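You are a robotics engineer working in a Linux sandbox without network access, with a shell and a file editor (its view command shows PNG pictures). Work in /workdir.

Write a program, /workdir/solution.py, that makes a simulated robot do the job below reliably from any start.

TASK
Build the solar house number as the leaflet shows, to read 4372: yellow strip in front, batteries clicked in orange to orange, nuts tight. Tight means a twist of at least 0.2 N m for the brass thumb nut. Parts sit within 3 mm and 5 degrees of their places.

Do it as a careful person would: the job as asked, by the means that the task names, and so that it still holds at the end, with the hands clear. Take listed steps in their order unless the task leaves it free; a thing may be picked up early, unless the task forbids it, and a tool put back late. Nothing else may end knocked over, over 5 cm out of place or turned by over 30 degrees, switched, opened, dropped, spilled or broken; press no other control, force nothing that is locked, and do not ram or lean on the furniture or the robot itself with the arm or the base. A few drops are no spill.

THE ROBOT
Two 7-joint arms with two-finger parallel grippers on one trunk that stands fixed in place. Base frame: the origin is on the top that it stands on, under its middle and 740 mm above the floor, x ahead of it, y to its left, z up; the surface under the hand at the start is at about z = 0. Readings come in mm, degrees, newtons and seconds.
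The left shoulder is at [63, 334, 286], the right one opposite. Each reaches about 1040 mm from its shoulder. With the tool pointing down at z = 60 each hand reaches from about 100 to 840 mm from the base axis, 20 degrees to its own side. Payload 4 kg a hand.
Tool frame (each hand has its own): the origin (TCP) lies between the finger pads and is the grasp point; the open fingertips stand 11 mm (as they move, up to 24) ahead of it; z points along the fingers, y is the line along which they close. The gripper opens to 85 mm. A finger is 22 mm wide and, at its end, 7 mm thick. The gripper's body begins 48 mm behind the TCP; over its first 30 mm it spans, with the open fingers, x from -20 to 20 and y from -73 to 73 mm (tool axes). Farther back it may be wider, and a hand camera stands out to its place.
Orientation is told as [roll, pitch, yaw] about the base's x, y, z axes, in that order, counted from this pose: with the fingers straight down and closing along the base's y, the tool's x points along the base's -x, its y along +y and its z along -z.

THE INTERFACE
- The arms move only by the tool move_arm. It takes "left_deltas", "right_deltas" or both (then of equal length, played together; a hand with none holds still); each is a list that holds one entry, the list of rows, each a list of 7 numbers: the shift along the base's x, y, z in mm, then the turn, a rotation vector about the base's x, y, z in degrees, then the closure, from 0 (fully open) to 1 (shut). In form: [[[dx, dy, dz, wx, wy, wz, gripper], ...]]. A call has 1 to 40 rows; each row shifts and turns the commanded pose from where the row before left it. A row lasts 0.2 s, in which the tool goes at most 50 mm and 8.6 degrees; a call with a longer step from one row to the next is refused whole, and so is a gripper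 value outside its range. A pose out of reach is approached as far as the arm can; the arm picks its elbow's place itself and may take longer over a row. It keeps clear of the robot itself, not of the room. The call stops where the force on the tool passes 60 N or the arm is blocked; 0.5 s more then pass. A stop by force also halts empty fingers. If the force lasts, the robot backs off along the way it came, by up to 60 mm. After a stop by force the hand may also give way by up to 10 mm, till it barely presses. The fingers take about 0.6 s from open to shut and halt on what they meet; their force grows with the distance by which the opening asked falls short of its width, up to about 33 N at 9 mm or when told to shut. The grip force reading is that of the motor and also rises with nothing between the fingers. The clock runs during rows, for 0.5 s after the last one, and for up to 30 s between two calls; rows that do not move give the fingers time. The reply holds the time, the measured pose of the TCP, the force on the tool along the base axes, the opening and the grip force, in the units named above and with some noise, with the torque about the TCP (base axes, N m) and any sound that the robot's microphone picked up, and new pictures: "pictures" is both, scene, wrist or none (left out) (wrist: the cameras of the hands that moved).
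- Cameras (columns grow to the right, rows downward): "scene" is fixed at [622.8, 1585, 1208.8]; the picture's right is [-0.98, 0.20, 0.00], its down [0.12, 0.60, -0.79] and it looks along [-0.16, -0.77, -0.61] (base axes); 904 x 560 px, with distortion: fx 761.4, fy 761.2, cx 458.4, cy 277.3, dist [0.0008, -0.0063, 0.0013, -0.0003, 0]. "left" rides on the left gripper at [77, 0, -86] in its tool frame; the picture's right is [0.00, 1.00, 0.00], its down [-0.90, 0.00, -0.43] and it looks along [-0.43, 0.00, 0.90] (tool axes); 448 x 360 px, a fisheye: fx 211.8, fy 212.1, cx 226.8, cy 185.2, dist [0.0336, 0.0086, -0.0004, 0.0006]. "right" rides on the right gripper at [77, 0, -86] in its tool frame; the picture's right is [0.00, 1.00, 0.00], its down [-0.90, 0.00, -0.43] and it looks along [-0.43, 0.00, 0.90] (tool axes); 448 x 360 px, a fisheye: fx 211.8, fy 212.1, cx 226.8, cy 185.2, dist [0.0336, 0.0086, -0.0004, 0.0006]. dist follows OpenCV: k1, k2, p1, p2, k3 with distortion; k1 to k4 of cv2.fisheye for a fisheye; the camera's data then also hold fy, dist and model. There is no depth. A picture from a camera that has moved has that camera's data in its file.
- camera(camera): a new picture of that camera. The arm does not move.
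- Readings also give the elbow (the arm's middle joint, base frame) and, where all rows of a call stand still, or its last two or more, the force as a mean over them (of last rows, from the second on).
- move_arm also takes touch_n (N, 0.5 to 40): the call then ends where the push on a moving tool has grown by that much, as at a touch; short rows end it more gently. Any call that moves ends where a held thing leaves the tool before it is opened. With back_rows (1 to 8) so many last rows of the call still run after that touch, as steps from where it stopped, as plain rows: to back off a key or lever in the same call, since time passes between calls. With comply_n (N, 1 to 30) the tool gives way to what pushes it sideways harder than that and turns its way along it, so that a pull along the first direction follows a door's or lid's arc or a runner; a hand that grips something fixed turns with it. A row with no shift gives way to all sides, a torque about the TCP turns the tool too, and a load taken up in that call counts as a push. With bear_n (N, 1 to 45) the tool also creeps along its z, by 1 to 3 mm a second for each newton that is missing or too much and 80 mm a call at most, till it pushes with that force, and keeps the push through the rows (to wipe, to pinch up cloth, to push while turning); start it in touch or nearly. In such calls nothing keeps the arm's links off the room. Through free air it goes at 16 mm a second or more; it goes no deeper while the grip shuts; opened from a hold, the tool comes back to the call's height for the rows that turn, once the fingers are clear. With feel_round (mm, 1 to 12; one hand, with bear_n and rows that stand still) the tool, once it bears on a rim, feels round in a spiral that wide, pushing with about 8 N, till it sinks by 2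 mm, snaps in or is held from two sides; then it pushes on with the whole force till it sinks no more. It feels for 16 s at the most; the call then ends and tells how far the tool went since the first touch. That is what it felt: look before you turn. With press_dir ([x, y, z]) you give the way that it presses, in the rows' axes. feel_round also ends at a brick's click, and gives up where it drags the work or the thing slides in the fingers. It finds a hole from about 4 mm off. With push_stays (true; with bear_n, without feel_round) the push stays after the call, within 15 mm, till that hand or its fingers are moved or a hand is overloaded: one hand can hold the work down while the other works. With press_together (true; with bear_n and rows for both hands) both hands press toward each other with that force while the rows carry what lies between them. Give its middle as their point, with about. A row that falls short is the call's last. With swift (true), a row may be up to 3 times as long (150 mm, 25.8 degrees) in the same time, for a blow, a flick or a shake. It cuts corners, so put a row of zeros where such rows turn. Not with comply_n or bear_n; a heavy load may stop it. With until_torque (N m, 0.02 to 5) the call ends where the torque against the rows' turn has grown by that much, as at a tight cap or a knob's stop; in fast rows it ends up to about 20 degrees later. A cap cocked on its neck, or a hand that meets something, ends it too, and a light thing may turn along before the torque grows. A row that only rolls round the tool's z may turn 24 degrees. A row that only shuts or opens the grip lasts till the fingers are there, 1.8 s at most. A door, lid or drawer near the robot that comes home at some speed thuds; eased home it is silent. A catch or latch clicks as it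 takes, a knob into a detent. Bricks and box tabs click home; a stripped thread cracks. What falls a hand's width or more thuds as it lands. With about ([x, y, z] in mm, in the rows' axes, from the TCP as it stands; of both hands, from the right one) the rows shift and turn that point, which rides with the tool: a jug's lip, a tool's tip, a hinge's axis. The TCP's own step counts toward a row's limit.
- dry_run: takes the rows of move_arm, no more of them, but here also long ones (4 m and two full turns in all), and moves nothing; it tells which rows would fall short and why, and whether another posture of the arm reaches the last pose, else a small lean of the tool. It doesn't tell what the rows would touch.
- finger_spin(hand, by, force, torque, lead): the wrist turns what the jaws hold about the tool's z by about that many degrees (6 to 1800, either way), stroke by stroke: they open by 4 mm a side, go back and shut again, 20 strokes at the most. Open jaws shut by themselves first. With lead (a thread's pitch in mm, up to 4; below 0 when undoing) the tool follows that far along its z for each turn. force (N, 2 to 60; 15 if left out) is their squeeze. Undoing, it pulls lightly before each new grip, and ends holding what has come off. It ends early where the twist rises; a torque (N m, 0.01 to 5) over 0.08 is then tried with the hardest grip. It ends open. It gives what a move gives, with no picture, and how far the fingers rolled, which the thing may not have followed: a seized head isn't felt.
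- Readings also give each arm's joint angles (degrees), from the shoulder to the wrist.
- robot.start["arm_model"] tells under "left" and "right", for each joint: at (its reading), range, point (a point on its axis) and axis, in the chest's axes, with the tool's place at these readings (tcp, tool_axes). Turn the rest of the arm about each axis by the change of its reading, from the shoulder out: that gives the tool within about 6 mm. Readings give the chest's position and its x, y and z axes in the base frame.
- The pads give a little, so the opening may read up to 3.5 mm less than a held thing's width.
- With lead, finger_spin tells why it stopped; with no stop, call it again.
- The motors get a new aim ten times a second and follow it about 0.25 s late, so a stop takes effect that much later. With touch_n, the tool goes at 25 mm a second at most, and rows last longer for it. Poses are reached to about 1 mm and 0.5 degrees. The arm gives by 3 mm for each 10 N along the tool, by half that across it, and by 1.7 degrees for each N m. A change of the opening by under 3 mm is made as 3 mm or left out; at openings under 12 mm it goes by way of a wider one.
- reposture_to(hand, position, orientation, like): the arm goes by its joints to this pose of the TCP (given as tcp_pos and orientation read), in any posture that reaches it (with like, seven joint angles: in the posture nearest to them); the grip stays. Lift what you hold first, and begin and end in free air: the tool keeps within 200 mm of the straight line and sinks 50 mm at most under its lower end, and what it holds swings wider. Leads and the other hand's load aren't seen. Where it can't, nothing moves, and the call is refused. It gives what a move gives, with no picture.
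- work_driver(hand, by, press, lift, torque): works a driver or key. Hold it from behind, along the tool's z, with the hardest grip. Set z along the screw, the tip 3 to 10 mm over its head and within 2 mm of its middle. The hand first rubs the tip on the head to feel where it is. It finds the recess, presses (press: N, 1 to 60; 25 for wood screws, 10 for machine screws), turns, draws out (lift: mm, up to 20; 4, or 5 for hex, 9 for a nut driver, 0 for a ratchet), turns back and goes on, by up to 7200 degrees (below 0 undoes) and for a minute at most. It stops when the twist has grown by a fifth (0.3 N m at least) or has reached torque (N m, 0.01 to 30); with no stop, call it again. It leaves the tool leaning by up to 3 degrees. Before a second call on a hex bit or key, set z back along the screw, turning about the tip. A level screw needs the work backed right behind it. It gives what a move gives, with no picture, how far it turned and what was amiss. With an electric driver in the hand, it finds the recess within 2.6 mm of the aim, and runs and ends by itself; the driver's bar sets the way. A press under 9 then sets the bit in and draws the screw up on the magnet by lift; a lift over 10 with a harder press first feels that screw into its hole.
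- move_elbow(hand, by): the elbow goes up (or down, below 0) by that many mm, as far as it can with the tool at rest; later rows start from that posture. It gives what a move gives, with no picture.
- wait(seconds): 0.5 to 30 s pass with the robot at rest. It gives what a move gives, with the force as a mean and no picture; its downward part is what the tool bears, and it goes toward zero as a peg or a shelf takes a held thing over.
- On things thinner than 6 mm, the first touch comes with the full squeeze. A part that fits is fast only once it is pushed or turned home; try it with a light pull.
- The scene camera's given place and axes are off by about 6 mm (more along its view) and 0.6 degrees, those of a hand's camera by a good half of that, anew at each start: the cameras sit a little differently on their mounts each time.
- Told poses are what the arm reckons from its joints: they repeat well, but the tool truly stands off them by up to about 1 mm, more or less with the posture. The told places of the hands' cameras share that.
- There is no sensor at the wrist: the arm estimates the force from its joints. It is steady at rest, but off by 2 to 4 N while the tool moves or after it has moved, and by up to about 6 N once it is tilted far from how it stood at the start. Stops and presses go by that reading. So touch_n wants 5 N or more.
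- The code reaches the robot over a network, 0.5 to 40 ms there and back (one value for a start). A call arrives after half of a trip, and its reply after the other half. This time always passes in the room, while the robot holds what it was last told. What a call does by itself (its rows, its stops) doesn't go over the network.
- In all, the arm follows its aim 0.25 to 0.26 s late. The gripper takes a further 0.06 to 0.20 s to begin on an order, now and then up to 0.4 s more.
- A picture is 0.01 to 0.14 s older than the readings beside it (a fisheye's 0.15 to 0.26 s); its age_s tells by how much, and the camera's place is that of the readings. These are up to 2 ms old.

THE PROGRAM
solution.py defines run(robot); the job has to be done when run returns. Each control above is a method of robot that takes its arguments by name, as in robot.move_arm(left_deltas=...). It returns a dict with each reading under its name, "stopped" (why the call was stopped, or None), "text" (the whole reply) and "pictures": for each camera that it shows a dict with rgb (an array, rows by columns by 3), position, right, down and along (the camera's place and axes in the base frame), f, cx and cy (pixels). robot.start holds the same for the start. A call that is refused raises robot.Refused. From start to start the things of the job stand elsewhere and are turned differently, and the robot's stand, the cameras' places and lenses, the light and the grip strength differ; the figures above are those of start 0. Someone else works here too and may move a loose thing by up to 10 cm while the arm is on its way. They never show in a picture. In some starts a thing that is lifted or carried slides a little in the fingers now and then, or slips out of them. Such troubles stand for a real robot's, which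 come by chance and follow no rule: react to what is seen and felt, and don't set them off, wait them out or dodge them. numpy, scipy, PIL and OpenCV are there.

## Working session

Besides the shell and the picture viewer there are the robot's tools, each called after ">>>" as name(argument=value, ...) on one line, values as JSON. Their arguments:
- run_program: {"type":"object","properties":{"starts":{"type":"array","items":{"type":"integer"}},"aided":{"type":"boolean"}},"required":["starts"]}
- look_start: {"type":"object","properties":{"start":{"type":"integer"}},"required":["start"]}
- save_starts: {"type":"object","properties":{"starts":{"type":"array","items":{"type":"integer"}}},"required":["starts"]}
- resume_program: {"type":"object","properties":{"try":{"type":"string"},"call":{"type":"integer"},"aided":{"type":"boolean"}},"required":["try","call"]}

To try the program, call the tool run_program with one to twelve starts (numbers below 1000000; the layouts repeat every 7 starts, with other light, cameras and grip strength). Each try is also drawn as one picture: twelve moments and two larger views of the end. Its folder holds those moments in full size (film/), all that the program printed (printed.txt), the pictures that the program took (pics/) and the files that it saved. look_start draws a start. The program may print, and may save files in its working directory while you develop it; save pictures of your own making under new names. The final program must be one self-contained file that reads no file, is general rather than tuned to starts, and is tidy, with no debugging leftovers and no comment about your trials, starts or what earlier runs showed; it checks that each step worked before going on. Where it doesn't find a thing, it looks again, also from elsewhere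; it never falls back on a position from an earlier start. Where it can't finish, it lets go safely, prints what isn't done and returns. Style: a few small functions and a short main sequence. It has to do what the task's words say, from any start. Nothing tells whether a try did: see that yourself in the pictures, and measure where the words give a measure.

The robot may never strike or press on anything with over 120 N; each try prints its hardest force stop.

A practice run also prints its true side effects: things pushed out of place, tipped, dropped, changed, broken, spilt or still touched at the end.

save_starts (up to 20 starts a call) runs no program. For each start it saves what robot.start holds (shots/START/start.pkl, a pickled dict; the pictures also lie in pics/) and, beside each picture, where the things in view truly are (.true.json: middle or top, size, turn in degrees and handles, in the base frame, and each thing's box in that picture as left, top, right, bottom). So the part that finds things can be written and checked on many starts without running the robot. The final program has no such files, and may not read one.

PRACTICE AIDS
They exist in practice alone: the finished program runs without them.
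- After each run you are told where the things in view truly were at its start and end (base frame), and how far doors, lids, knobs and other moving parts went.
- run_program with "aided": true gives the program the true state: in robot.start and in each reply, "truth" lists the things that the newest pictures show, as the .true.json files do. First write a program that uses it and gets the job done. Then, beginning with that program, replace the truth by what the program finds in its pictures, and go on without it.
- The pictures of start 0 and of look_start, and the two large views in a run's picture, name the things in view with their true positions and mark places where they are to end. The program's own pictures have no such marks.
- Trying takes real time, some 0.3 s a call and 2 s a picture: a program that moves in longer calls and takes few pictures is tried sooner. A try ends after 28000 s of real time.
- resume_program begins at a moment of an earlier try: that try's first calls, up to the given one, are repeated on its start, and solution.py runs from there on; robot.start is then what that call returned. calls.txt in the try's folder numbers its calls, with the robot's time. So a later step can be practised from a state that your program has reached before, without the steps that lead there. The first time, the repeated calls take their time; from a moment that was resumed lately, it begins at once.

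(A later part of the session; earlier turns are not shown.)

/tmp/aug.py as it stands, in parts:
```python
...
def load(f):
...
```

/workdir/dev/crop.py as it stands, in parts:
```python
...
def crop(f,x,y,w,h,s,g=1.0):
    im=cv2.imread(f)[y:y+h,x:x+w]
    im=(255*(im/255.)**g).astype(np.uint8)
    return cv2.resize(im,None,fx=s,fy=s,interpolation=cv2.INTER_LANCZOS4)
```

>>> run_program(starts=[92,93,94,95,96,97])

```text
start 92: the program ran to its end; ended at 992 s after 360 calls; force stops 0; side effects: none; picture: runs/041_start92/film.png
truly, at the start (base frame, mm): house number frame middle [365.0, 244.0, 65.0], turned -134.0 degrees; number four tile middle [468.0, 540.0, 53.0], turned -150.0 degrees; number three tile middle [381.0, 617.0, 53.0], turned -150.0 degrees; number seven tile middle [538.0, 580.0, 53.0], turned -150.0 degrees; number two tile middle [516.0, 695.0, 53.0], turned -150.0 degrees; lamp rail middle [262.0, 361.0, 11.0], turned -128.0 degrees; solar panel hood middle [126.0, -31.0, 12.0], turned -144.0 degrees; solar light battery middle [135.0, 179.0, 13.0], turned -33.0 degrees; solar light battery middle [113.0, 144.0, 13.0], turned 147.0 degrees; solar light battery middle [90.0, 109.0, 13.0], turned -33.0 degrees; brass thumb nut middle [1.0, 106.0, 8.0], turned -107.0 degrees; brass thumb nut middle [-91.0, 75.0, 8.0], turned -109.0 degrees; number five tile middle [448.0, 656.0, 53.0], turned -150.0 degrees; leaflet middle [579.0, 106.0, 133.0], turned -114.0 degrees; grooved tile rack middle [476.0, 608.0, 11.0], turned -150.0 degrees; cell rest middle [113.0, 144.0, 4.0], turned -123.0 degrees
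truly, at the end (base frame, mm): house number frame middle [365.0, 244.0, 65.0], turned -134.0 degrees; number four tile middle [436.0, 318.0, 59.0], turned -133.0 degrees; number three tile middle [388.0, 268.0, 59.0], turned -134.0 degrees; number seven tile middle [341.0, 219.0, 59.0], turned -134.0 degrees; number two tile middle [294.0, 170.0, 59.0], turned -134.0 degrees; lamp rail middle [365.0, 246.0, 117.0], turned -134.0 degrees; solar panel hood middle [365.0, 246.0, 129.0], turned -134.0 degrees; brass thumb nut middle [469.0, 352.0, 131.0], turned 77.0 degrees; brass thumb nut middle [261.0, 136.0, 131.0], turned 97.0 degrees; wall plug box middle [219.0, -361.0, 20.0], turned -128.0 degrees

start 93: the program ran to its end; ended at 1468 s after 515 calls; force stops 0; side effects: none; picture: runs/041_start93/film.png
truly, at the start (base frame, mm): house number frame middle [250.0, 48.0, 65.0], turned -72.0 degrees; number four tile middle [337.0, 372.0, 53.0], turned -91.0 degrees; number three tile middle [226.0, 336.0, 53.0], turned -91.0 degrees; number seven tile middle [338.0, 452.0, 53.0], turned -91.0 degrees; number two tile middle [228.0, 492.0, 53.0], turned -91.0 degrees; lamp rail middle [108.0, 58.0, 11.0], turned -92.0 degrees; solar panel hood middle [278.0, -310.0, 12.0], turned -87.0 degrees; solar light battery middle [0.0, -156.0, 13.0], turned 19.0 degrees; solar light battery middle [14.0, -196.0, 13.0], turned -161.0 degrees; solar light battery middle [28.0, -235.0, 13.0], turned 19.0 degrees; brass thumb nut middle [124.0, -264.0, 8.0], turned -116.0 degrees; brass thumb nut middle [6.0, -393.0, 8.0], turned -109.0 degrees; leaflet middle [531.0, 50.0, 133.0], turned -88.0 degrees; number five tile middle [227.0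, 414.0, 53.0], turned -91.0 degrees; grooved tile rack middle [283.0, 413.0, 11.0], turned -91.0 degrees
truly, at the end (base frame, mm): house number frame middle [250.0, 48.0, 65.0], turned -71.0 degrees; number four tile middle [218.0, 144.0, 59.0], turned -71.0 degrees; number three tile middle [239.0, 79.0, 59.0], turned -72.0 degrees; number seven tile middle [261.0, 16.0, 59.0], turned -72.0 degrees; number two tile middle [282.0, -50.0, 59.0], turned -72.0 degrees; lamp rail middle [248.0, 48.0, 117.0], turned -72.0 degrees; solar panel hood middle [249.0, 48.0, 129.0], turned -72.0 degrees; brass thumb nut middle [202.0, 190.0, 131.0], turned 128.0 degrees; brass thumb nut middle [298.0, -95.0, 131.0], turned 20.0 degrees

start 94: the program ran to its end; ended at 1830 s after 671 calls; force stops 0; side effects: none; picture: runs/041_start94/film.png
truly, at the start (base frame, mm): house number frame middle [301.0, 294.0, 65.0], turned -89.0 degrees; number four tile middle [314.0, 611.0, 53.0], turned -105.0 degrees; number three tile middle [198.0, 604.0, 53.0], turned -105.0 degrees; number seven tile middle [335.0, 688.0, 53.0], turned -105.0 degrees; number two tile middle [239.0, 754.0, 53.0], turned -105.0 degrees; lamp rail middle [176.0, 300.0, 11.0], turned -97.0 degrees; solar panel hood middle [349.0, -108.0, 12.0], turned -108.0 degrees; solar light battery middle [112.0, 78.0, 13.0], turned 33.0 degrees; solar light battery middle [135.0, 43.0, 13.0], turned -147.0 degrees; solar light battery middle [158.0, 7.0, 13.0], turned 33.0 degrees; brass thumb nut middle [140.0, -104.0, 8.0], turned -104.0 degrees; brass thumb nut middle [225.0, -186.0, 8.0], turned -69.0 degrees; number five tile middle [218.0, 679.0, 53.0], turned -105.0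 degrees; grooved tile rack middle [272.0, 664.0, 11.0], turned -105.0 degrees; cell rest middle [135.0, 43.0, 4.0], turned -57.0 degrees
truly, at the end (base frame, mm): house number frame middle [301.0, 294.0, 65.0], turned -89.0 degrees; number four tile middle [298.0, 397.0, 59.0], turned -89.0 degrees; number three tile middle [300.0, 328.0, 59.0], turned -89.0 degrees; number seven tile middle [301.0, 259.0, 59.0], turned -88.0 degrees; number two tile middle [303.0, 193.0, 59.0], turned -89.0 degrees; lamp rail middle [300.0, 295.0, 117.0], turned -89.0 degrees; solar panel hood middle [301.0, 295.0, 129.0], turned -89.0 degrees; brass thumb nut middle [305.0, 144.0, 131.0], turned 109.0 degrees; brass thumb nut middle [298.0, 444.0, 131.0], turned -128.0 degrees

start 95: the program ran to its end; ended at 1046 s after 393 calls; force stops 0; side effects: none; picture: runs/041_start95/film.png
truly, at the start (base frame, mm): house number frame middle [258.0, -32.0, 65.0], turned -83.0 degrees; number four tile middle [340.0, 306.0, 53.0], turned -64.0 degrees; number three tile middle [258.0, 224.0, 53.0], turned -64.0 degrees; number seven tile middle [304.0, 378.0, 53.0], turned -64.0 degrees; number two tile middle [189.0, 363.0, 53.0], turned -64.0 degrees; lamp rail middle [122.0, -38.0, 11.0], turned -102.0 degrees; solar panel hood middle [363.0, -407.0, 12.0], turned -113.0 degrees; solar light battery middle [185.0, -269.0, 13.0], turned -12.0 degrees; solar light battery middle [176.0, -310.0, 13.0], turned 168.0 degrees; solar light battery middle [168.0, -351.0, 13.0], turned -12.0 degrees; brass thumb nut middle [109.0, -456.0, 8.0], turned -107.0 degrees; brass thumb nut middle [208.0, -479.0, 8.0], turned -67.0 degrees; leaflet middle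 [526.0, -11.0, 133.0], turned -95.0 degrees; cell rest middle [176.0, -310.0, 4.0], turned -102.0 degrees; number five tile middle [224.0, 293.0, 53.0], turned -64.0 degrees; wall plug box middle [610.0, -600.0, 20.0], turned -83.0 degrees
truly, at the end (base frame, mm): house number frame middle [259.0, -32.0, 65.0], turned -84.0 degrees; lamp rail middle [257.0, -33.0, 117.0], turned -84.0 degrees; solar panel hood middle [258.0, -32.0, 129.0], turned -84.0 degrees; solar light battery middle [251.0, 33.0, 124.0], turned -84.0 degrees; solar light battery middle [258.0, -33.0, 124.0], turned -84.0 degrees; brass thumb nut middle [276.0, -181.0, 131.0], turned -48.0 degrees

start 96: the program ran to its end; ended at 922 s after 355 calls; force stops 0; side effects: none; picture: runs/041_start96/film.png
truly, at the start (base frame, mm): house number frame middle [339.0, 297.0, 65.0], turned -103.0 degrees; number four tile middle [224.0, 618.0, 53.0], turned -61.0 degrees; number three tile middle [147.0, 531.0, 53.0], turned -61.0 degrees; number seven tile middle [185.0, 687.0, 53.0], turned -61.0 degrees; number two tile middle [70.0, 667.0, 53.0], turned -61.0 degrees; lamp rail middle [200.0, 294.0, 11.0], turned -96.0 degrees; solar panel hood middle [314.0, -109.0, 12.0], turned -85.0 degrees; solar light battery middle [143.0, 69.0, 13.0], turned -15.0 degrees; solar light battery middle [132.0, 28.0, 13.0], turned 165.0 degrees; solar light battery middle [121.0, -13.0, 13.0], turned -15.0 degrees; brass thumb nut middle [174.0, -103.0, 8.0], turned -109.0 degrees; brass thumb nut middle [242.0, -108.0, 8.0], turned -98.0 degrees; leaflet middle [622.0, 347.0, 133.0], turned -93.0 degrees; grooved tile rack middle [157.0, 626.0, 11.0], turned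 -61.0 degrees; cell rest middle [132.0, 28.0, 4.0], turned -105.0 degrees; number five tile middle [109.0, 599.0, 53.0], turned -61.0 degrees
truly, at the end (base frame, mm): house number frame middle [339.0, 297.0, 65.0], turned -104.0 degrees; number four tile middle [363.0, 396.0, 59.0], turned -103.0 degrees; number three tile middle [346.0, 330.0, 59.0], turned -104.0 degrees; number seven tile middle [331.0, 265.0, 59.0], turned -104.0 degrees; number two tile middle [315.0, 198.0, 59.0], turned -104.0 degrees; lamp rail middle [338.0, 296.0, 117.0], turned -104.0 degrees; solar panel hood middle [338.0, 296.0, 129.0], turned -103.0 degrees; brass thumb nut middle [304.0, 151.0, 131.0], turned -175.0 degrees; brass thumb nut middle [374.0, 443.0, 131.0], turned -72.0 degrees; number five tile middle [109.0, 599.0, 53.0], turned -61.0 degrees

start 97: the program ran to its end; ended at 998 s after 374 calls; force stops 0; side effects: none; picture: runs/041_start97/film.png
truly, at the start (base frame, mm): house number frame middle [340.0, 304.0, 65.0], turned -95.0 degrees; number four tile middle [257.0, 585.0, 53.0], turned -89.0 degrees; number three tile middle [148.0, 544.0, 53.0], turned -89.0 degrees; number seven tile middle [255.0, 665.0, 53.0], turned -89.0 degrees; number two tile middle [144.0, 700.0, 53.0], turned -89.0 degrees; lamp rail middle [195.0, 316.0, 11.0], turned -73.0 degrees; solar panel hood middle [379.0, -105.0, 12.0], turned -78.0 degrees; solar light battery middle [113.0, 73.0, 13.0], turned 9.0 degrees; solar light battery middle [120.0, 32.0, 13.0], turned -171.0 degrees; solar light battery middle [126.0, -10.0, 13.0], turned 9.0 degrees; brass thumb nut middle [262.0, -87.0, 8.0], turned -66.0 degrees; brass thumb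 nut middle [150.0, -129.0, 8.0], turned -104.0 degrees; leaflet middle [618.0, 450.0, 133.0], turned -82.0 degrees; cell rest middle [120.0, 32.0, 4.0], turned -81.0 degrees; number five tile middle [146.0, 622.0, 53.0], turned -89.0 degrees; grooved tile rack middle [201.0, 623.0, 11.0], turned -89.0 degrees
truly, at the end (base frame, mm): house number frame middle [340.0, 304.0, 65.0], turned -95.0 degrees; number four tile middle [348.0, 406.0, 59.0], turned -95.0 degrees; number three tile middle [343.0, 338.0, 59.0], turned -95.0 degrees; number seven tile middle [337.0, 270.0, 59.0], turned -95.0 degrees; number two tile middle [330.0, 202.0, 59.0], turned -95.0 degrees; lamp rail middle [339.0, 303.0, 117.0], turned -95.0 degrees; solar panel hood middle [339.0, 303.0, 129.0], turned -95.0 degrees; brass thumb nut middle [328.0, 154.0, 131.0], turned -71.0 degrees; number five tile middle [146.0, 622.0, 53.0], turned -89.0 degrees
```

```bash
cd /workdir; md5sum solution.py /tmp/solution_v29.py; ls runs | tail -8; for s in 92 93 94 95 96 97; do echo $s "$(cat runs/041_start$s/printed.txt)" spins $(grep -c finger_spin runs/041_start$s/calls.txt); awk '{d=$2-p; p=$2; if($4=="finger_spin")printf "%.0f ",d} END{print ""}' runs/041_start$s/calls.txt; done; ls -l --time-style=full-iso runs/041_start9*/film.png
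```

```text
7f8b2a859ca8fde9f260bb1652a4da32  solution.py
7f8b2a859ca8fde9f260bb1652a4da32  /tmp/solution_v29.py
040_start90
040_start91
041_start92
041_start93
041_start94
041_start95
041_start96
041_start97
92  spins 6
49 49 58 48 50 30 
93  spins 6
49 49 38 52 51 30 
94  spins 6
52 51 40 50 49 42 
95  spins 6
49 49 30 49 49 29 
96  spins 6
51 50 30 50 50 29 
97  spins 6
51 50 67 50 50 29 
-rw-r--r-- 1 agent agent 1526026 1970-01-01 00:00:00.000000000 +0000 runs/041_start92/film.png
-rw-r--r-- 1 agent agent 1470242 1970-01-01 00:00:00.000000000 +0000 runs/041_start93/film.png
-rw-r--r-- 1 agent agent 1569861 1970-01-01 00:00:00.000000000 +0000 runs/041_start94/film.png
-rw-r--r-- 1 agent agent 1444979 1970-01-01 00:00:00.000000000 +0000 runs/041_start95/film.png
-rw-r--r-- 1 agent agent 1536828 1970-01-01 00:00:00.000000000 +0000 runs/041_start96/film.png
-rw-r--r-- 1 agent agent 1540852 1970-01-01 00:00:00.000000000 +0000 runs/041_start97/film.png
```

```bash
cd /workdir; python3 - <<'E'
from PIL import Image, ImageDraw
import glob, json, numpy as np
runs=['040_start88','040_start89','040_start90']+[f'041_start{s}' for s in range(92,98)]
frames={0:(395,189),1:(365,244),2:(250,48),3:(301,294),4:(258,-32),5:(340,297),6:(340,304)}
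end=Image.new('RGB',(640*3,400*3)); bat=Image.new('RGB',(448*4,360*5))
for i,r in enumerate(runs):
    f=Image.open(f'runs/{r}/film.png').convert('RGB').crop((0,600,640,1000)); ImageDraw.Draw(f).text((5,5),r,fill='red'); end.paste(f,(640*(i%3),400*(i//3)))
    P=sorted(glob.glob(f'runs/{r}/pics/*_left.png')+glob.glob(f'runs/{r}/pics/*_right.png'))
    c=np.array(frames[int(r.split('start')[1])%7]); best=None
    def near(p): return np.linalg.norm(np.array(json.load(open(p[:-3]+'json'))['position'])-[*c,120])
    def green(p):
        a=np.float32(Image.open(p).convert('RGB'))[40:300,60:390]; return ((a[...,1]>1.35*a[...,0])&(a[...,1]>1.25*a[...,2])&(a[...,1]>40)).sum()
    Q=[p for p in P if near(p)<260 and json.load(open(p[:-3]+'json'))['position'][2]>200]
    G=[p for p in Q if green(p)>500]
    for k,p in enumerate([G[-3] if len(G)>2 else Q[0],P[-2]]):
        im=Image.open(p).convert('RGB'); ImageDraw.Draw(im).text((5,5),r+' '+p.split('/')[-1],fill='red'); n=2*i+k; bat.paste(im,(448*(n%4),360*(n//4)))
end.save('/tmp/ends.png'); bat.save('/tmp/bats.png')
E
for s in 88 89 90; do echo $s "$(cat runs/040_start$s/printed.txt)"; awk '{d=$2-p; p=$2; if($4=="finger_spin")printf "%.0f ",d} END{print ""}' runs/040_start$s/calls.txt; done
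```

```text
88 
49 49 28 49 49 30 
89 
51 50 31 50 50 30 
90 
51 50 30 50 49 30 
```

View /tmp/ends.png

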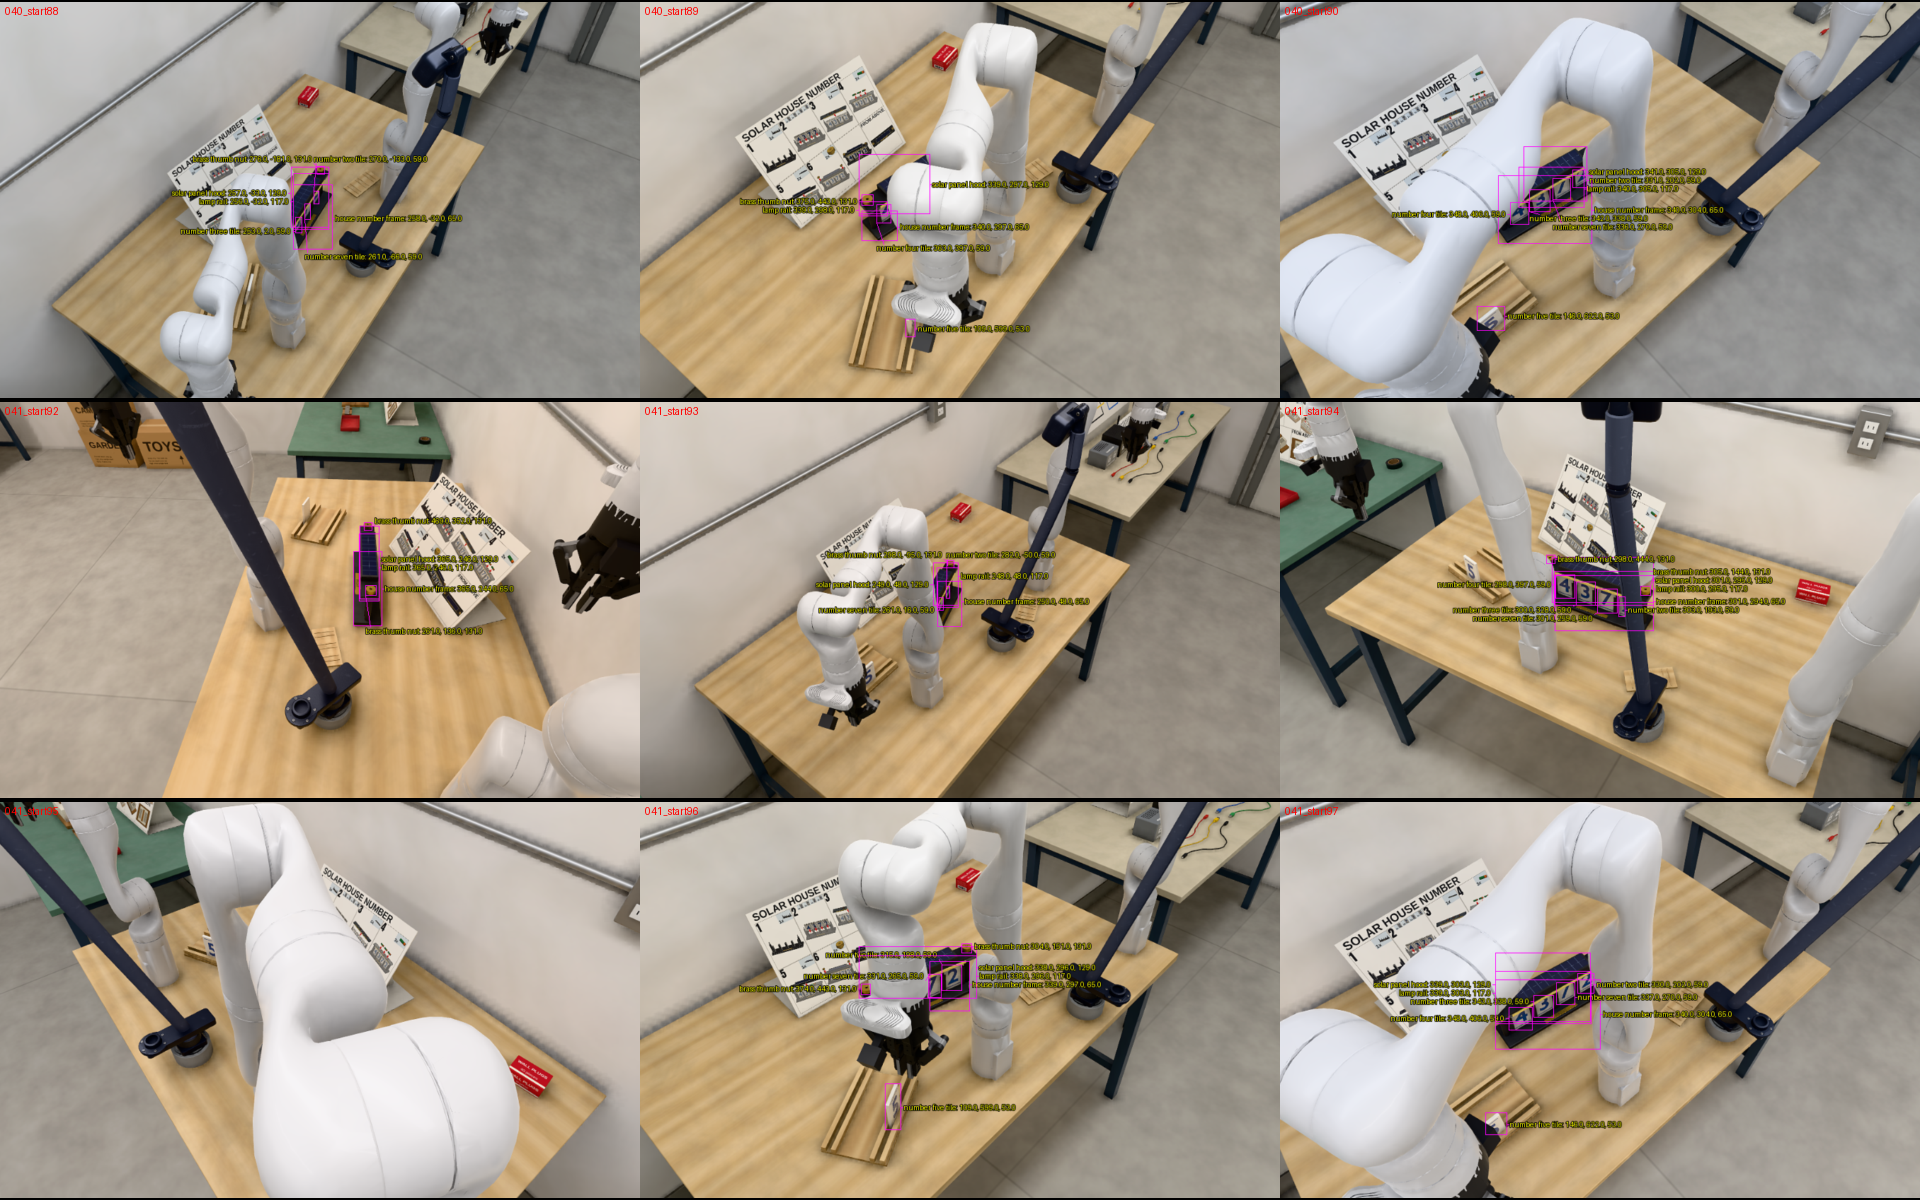

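View /tmp/bats.png

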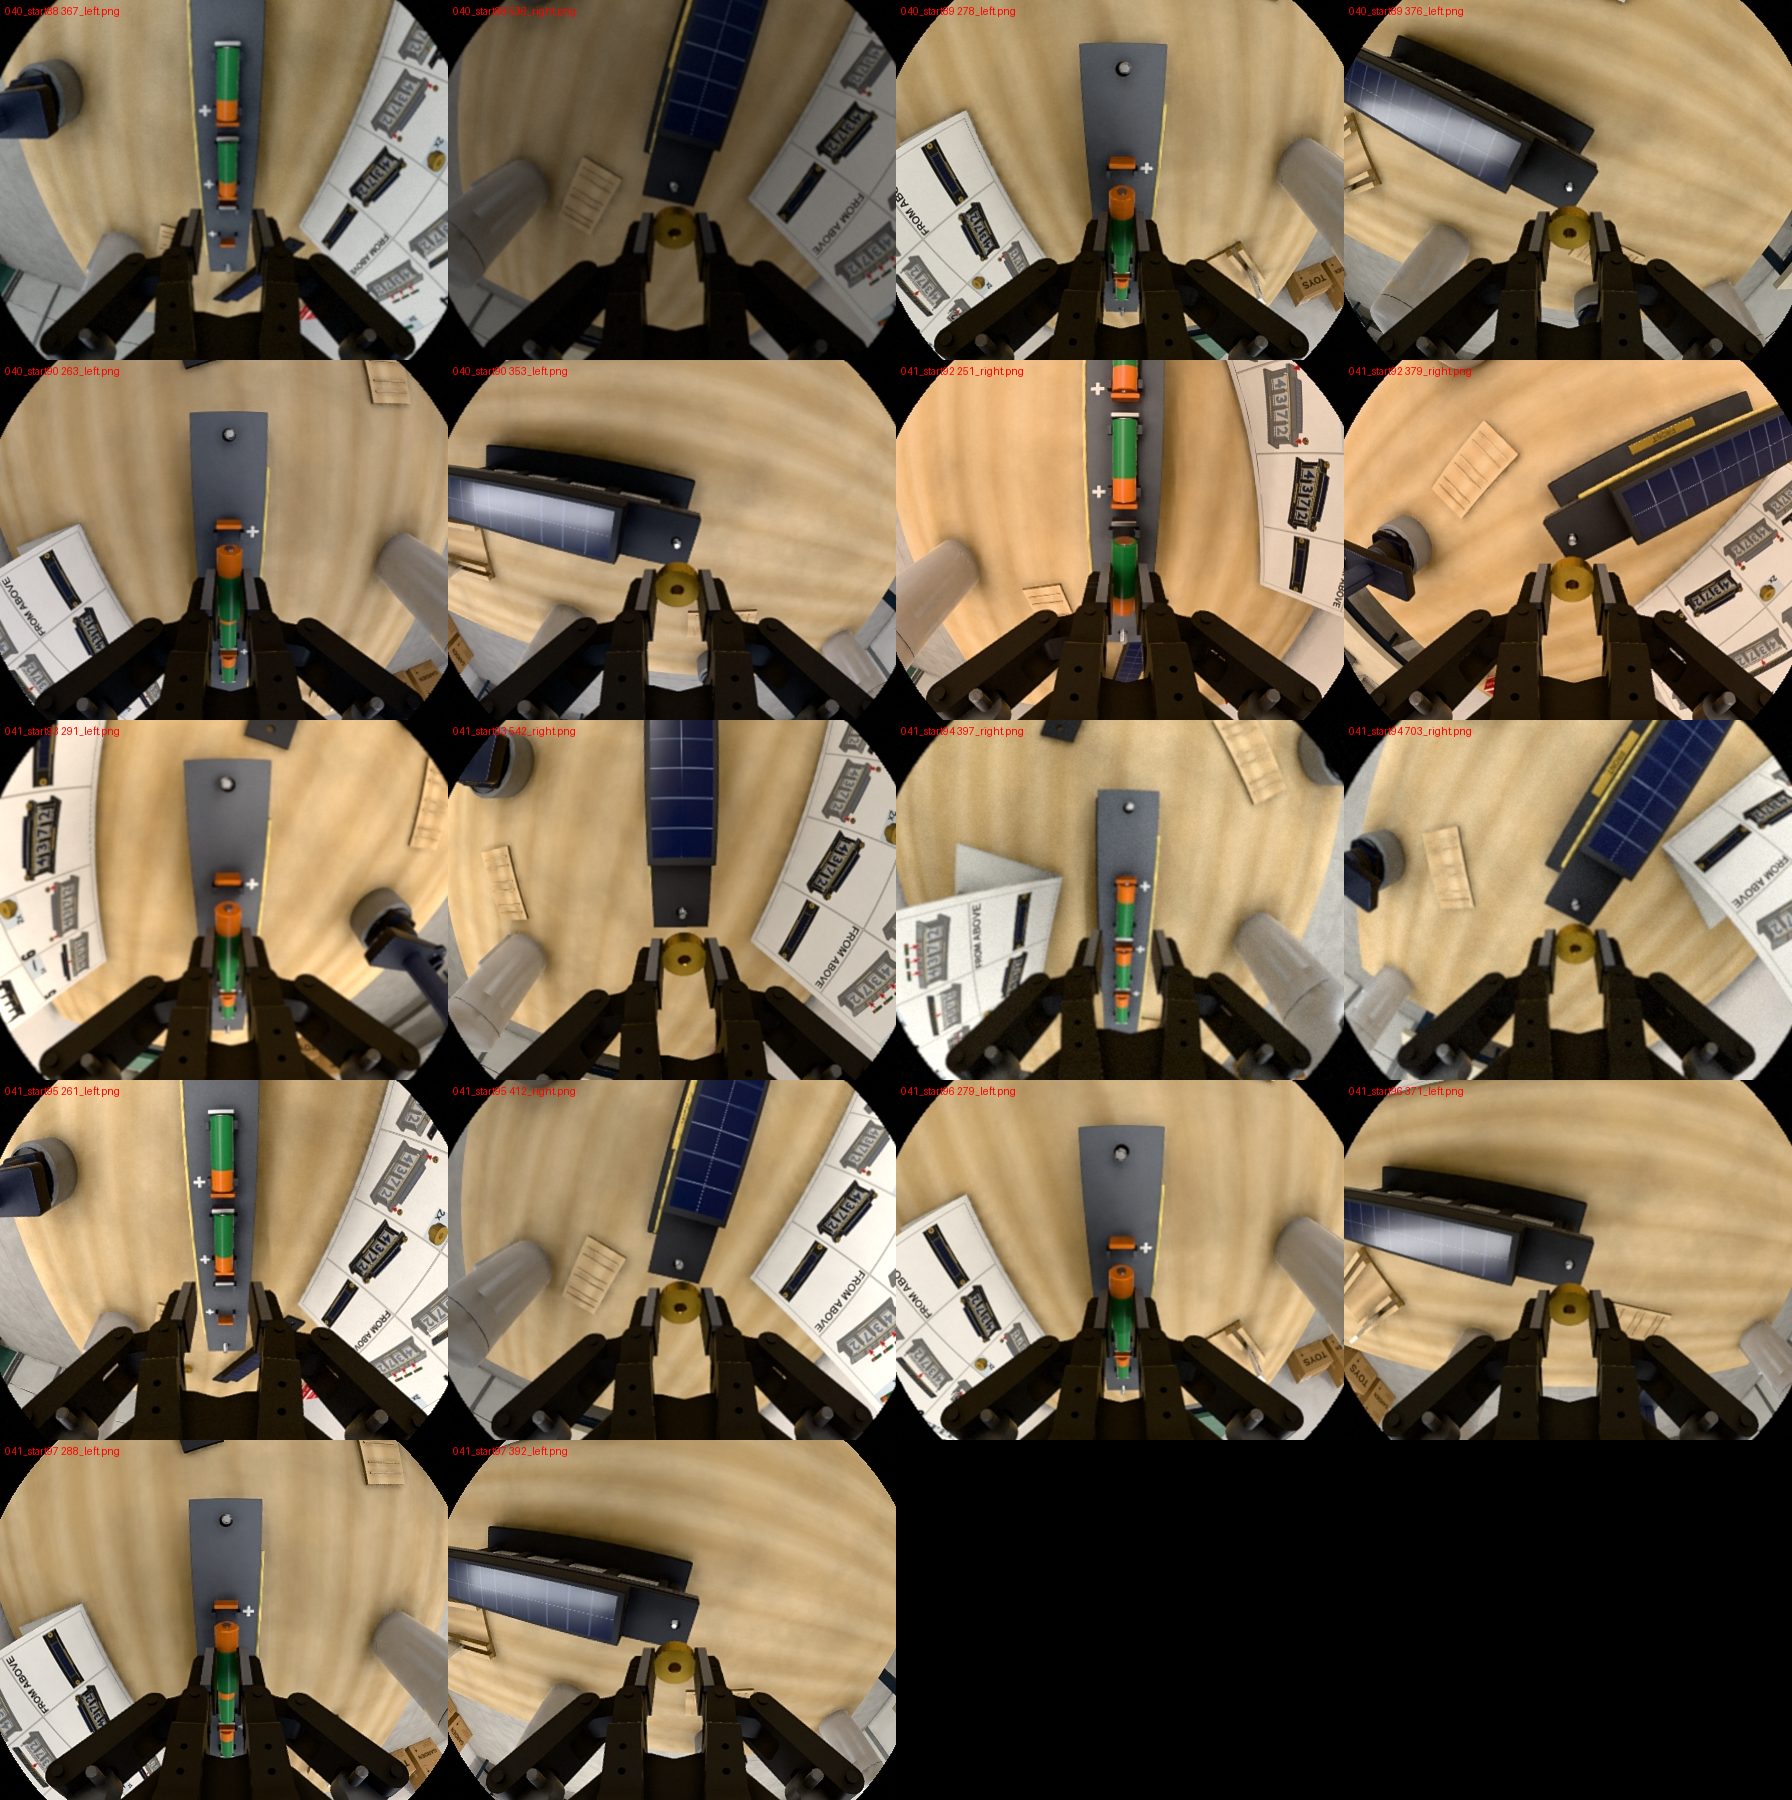

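```bash
cd /workdir; python3 - <<'E'
from PIL import Image, ImageDraw
import glob, json, numpy as np
im=Image.new('RGB',(448*4,720))
for row,r in enumerate(['041_start95','040_start88']):
    P=[p for p in sorted(glob.glob(f'runs/{r}/pics/*t.png')) if int(p.split('/')[-1][:3])>170]
    def score(p):
        d=json.load(open(p[:-3]+'json')); v=np.array(d['position'])-[258,-32,60]; n=np.linalg.norm(v); v/=n
        return -v[0]*(np.dot(-v,d['along'])>0.55)/n**0.5
    for k,p in enumerate(sorted(P,key=score)[::-1][:4]):
        a=Image.open(p).convert('RGB'); ImageDraw.Draw(a).text((5,5),r+' '+p.split('/')[-1],fill='red'); im.paste(a,(448*k,360*row))
im.save('/tmp/d95.png')
E
md5sum solution.py runs/041_start97/solution.py
```

```text
7f8b2a859ca8fde9f260bb1652a4da32  solution.py
7f8b2a859ca8fde9f260bb1652a4da32  runs/041_start97/solution.py
```

View /tmp/d95.png

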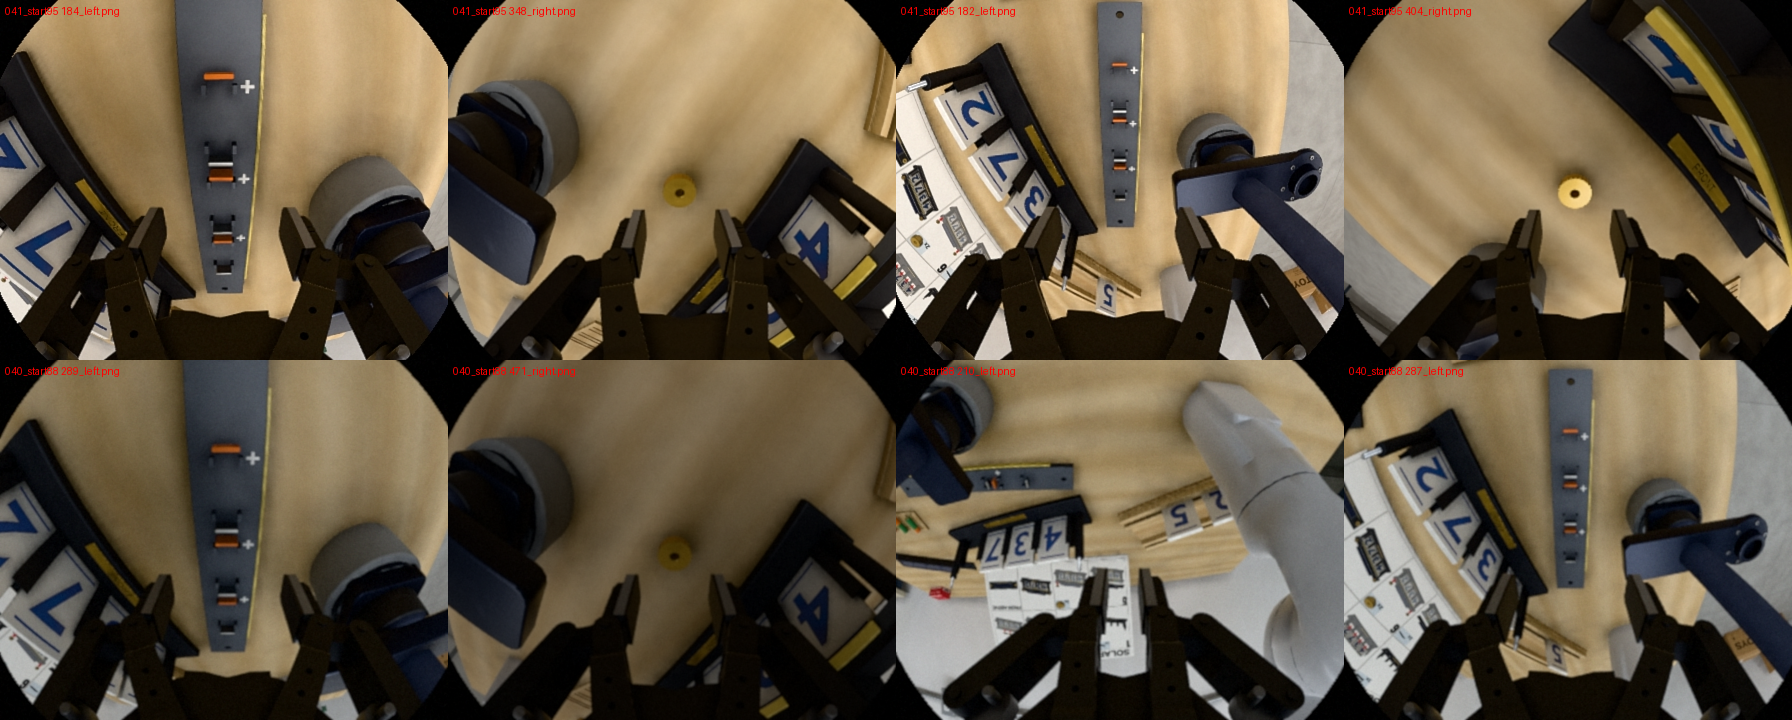

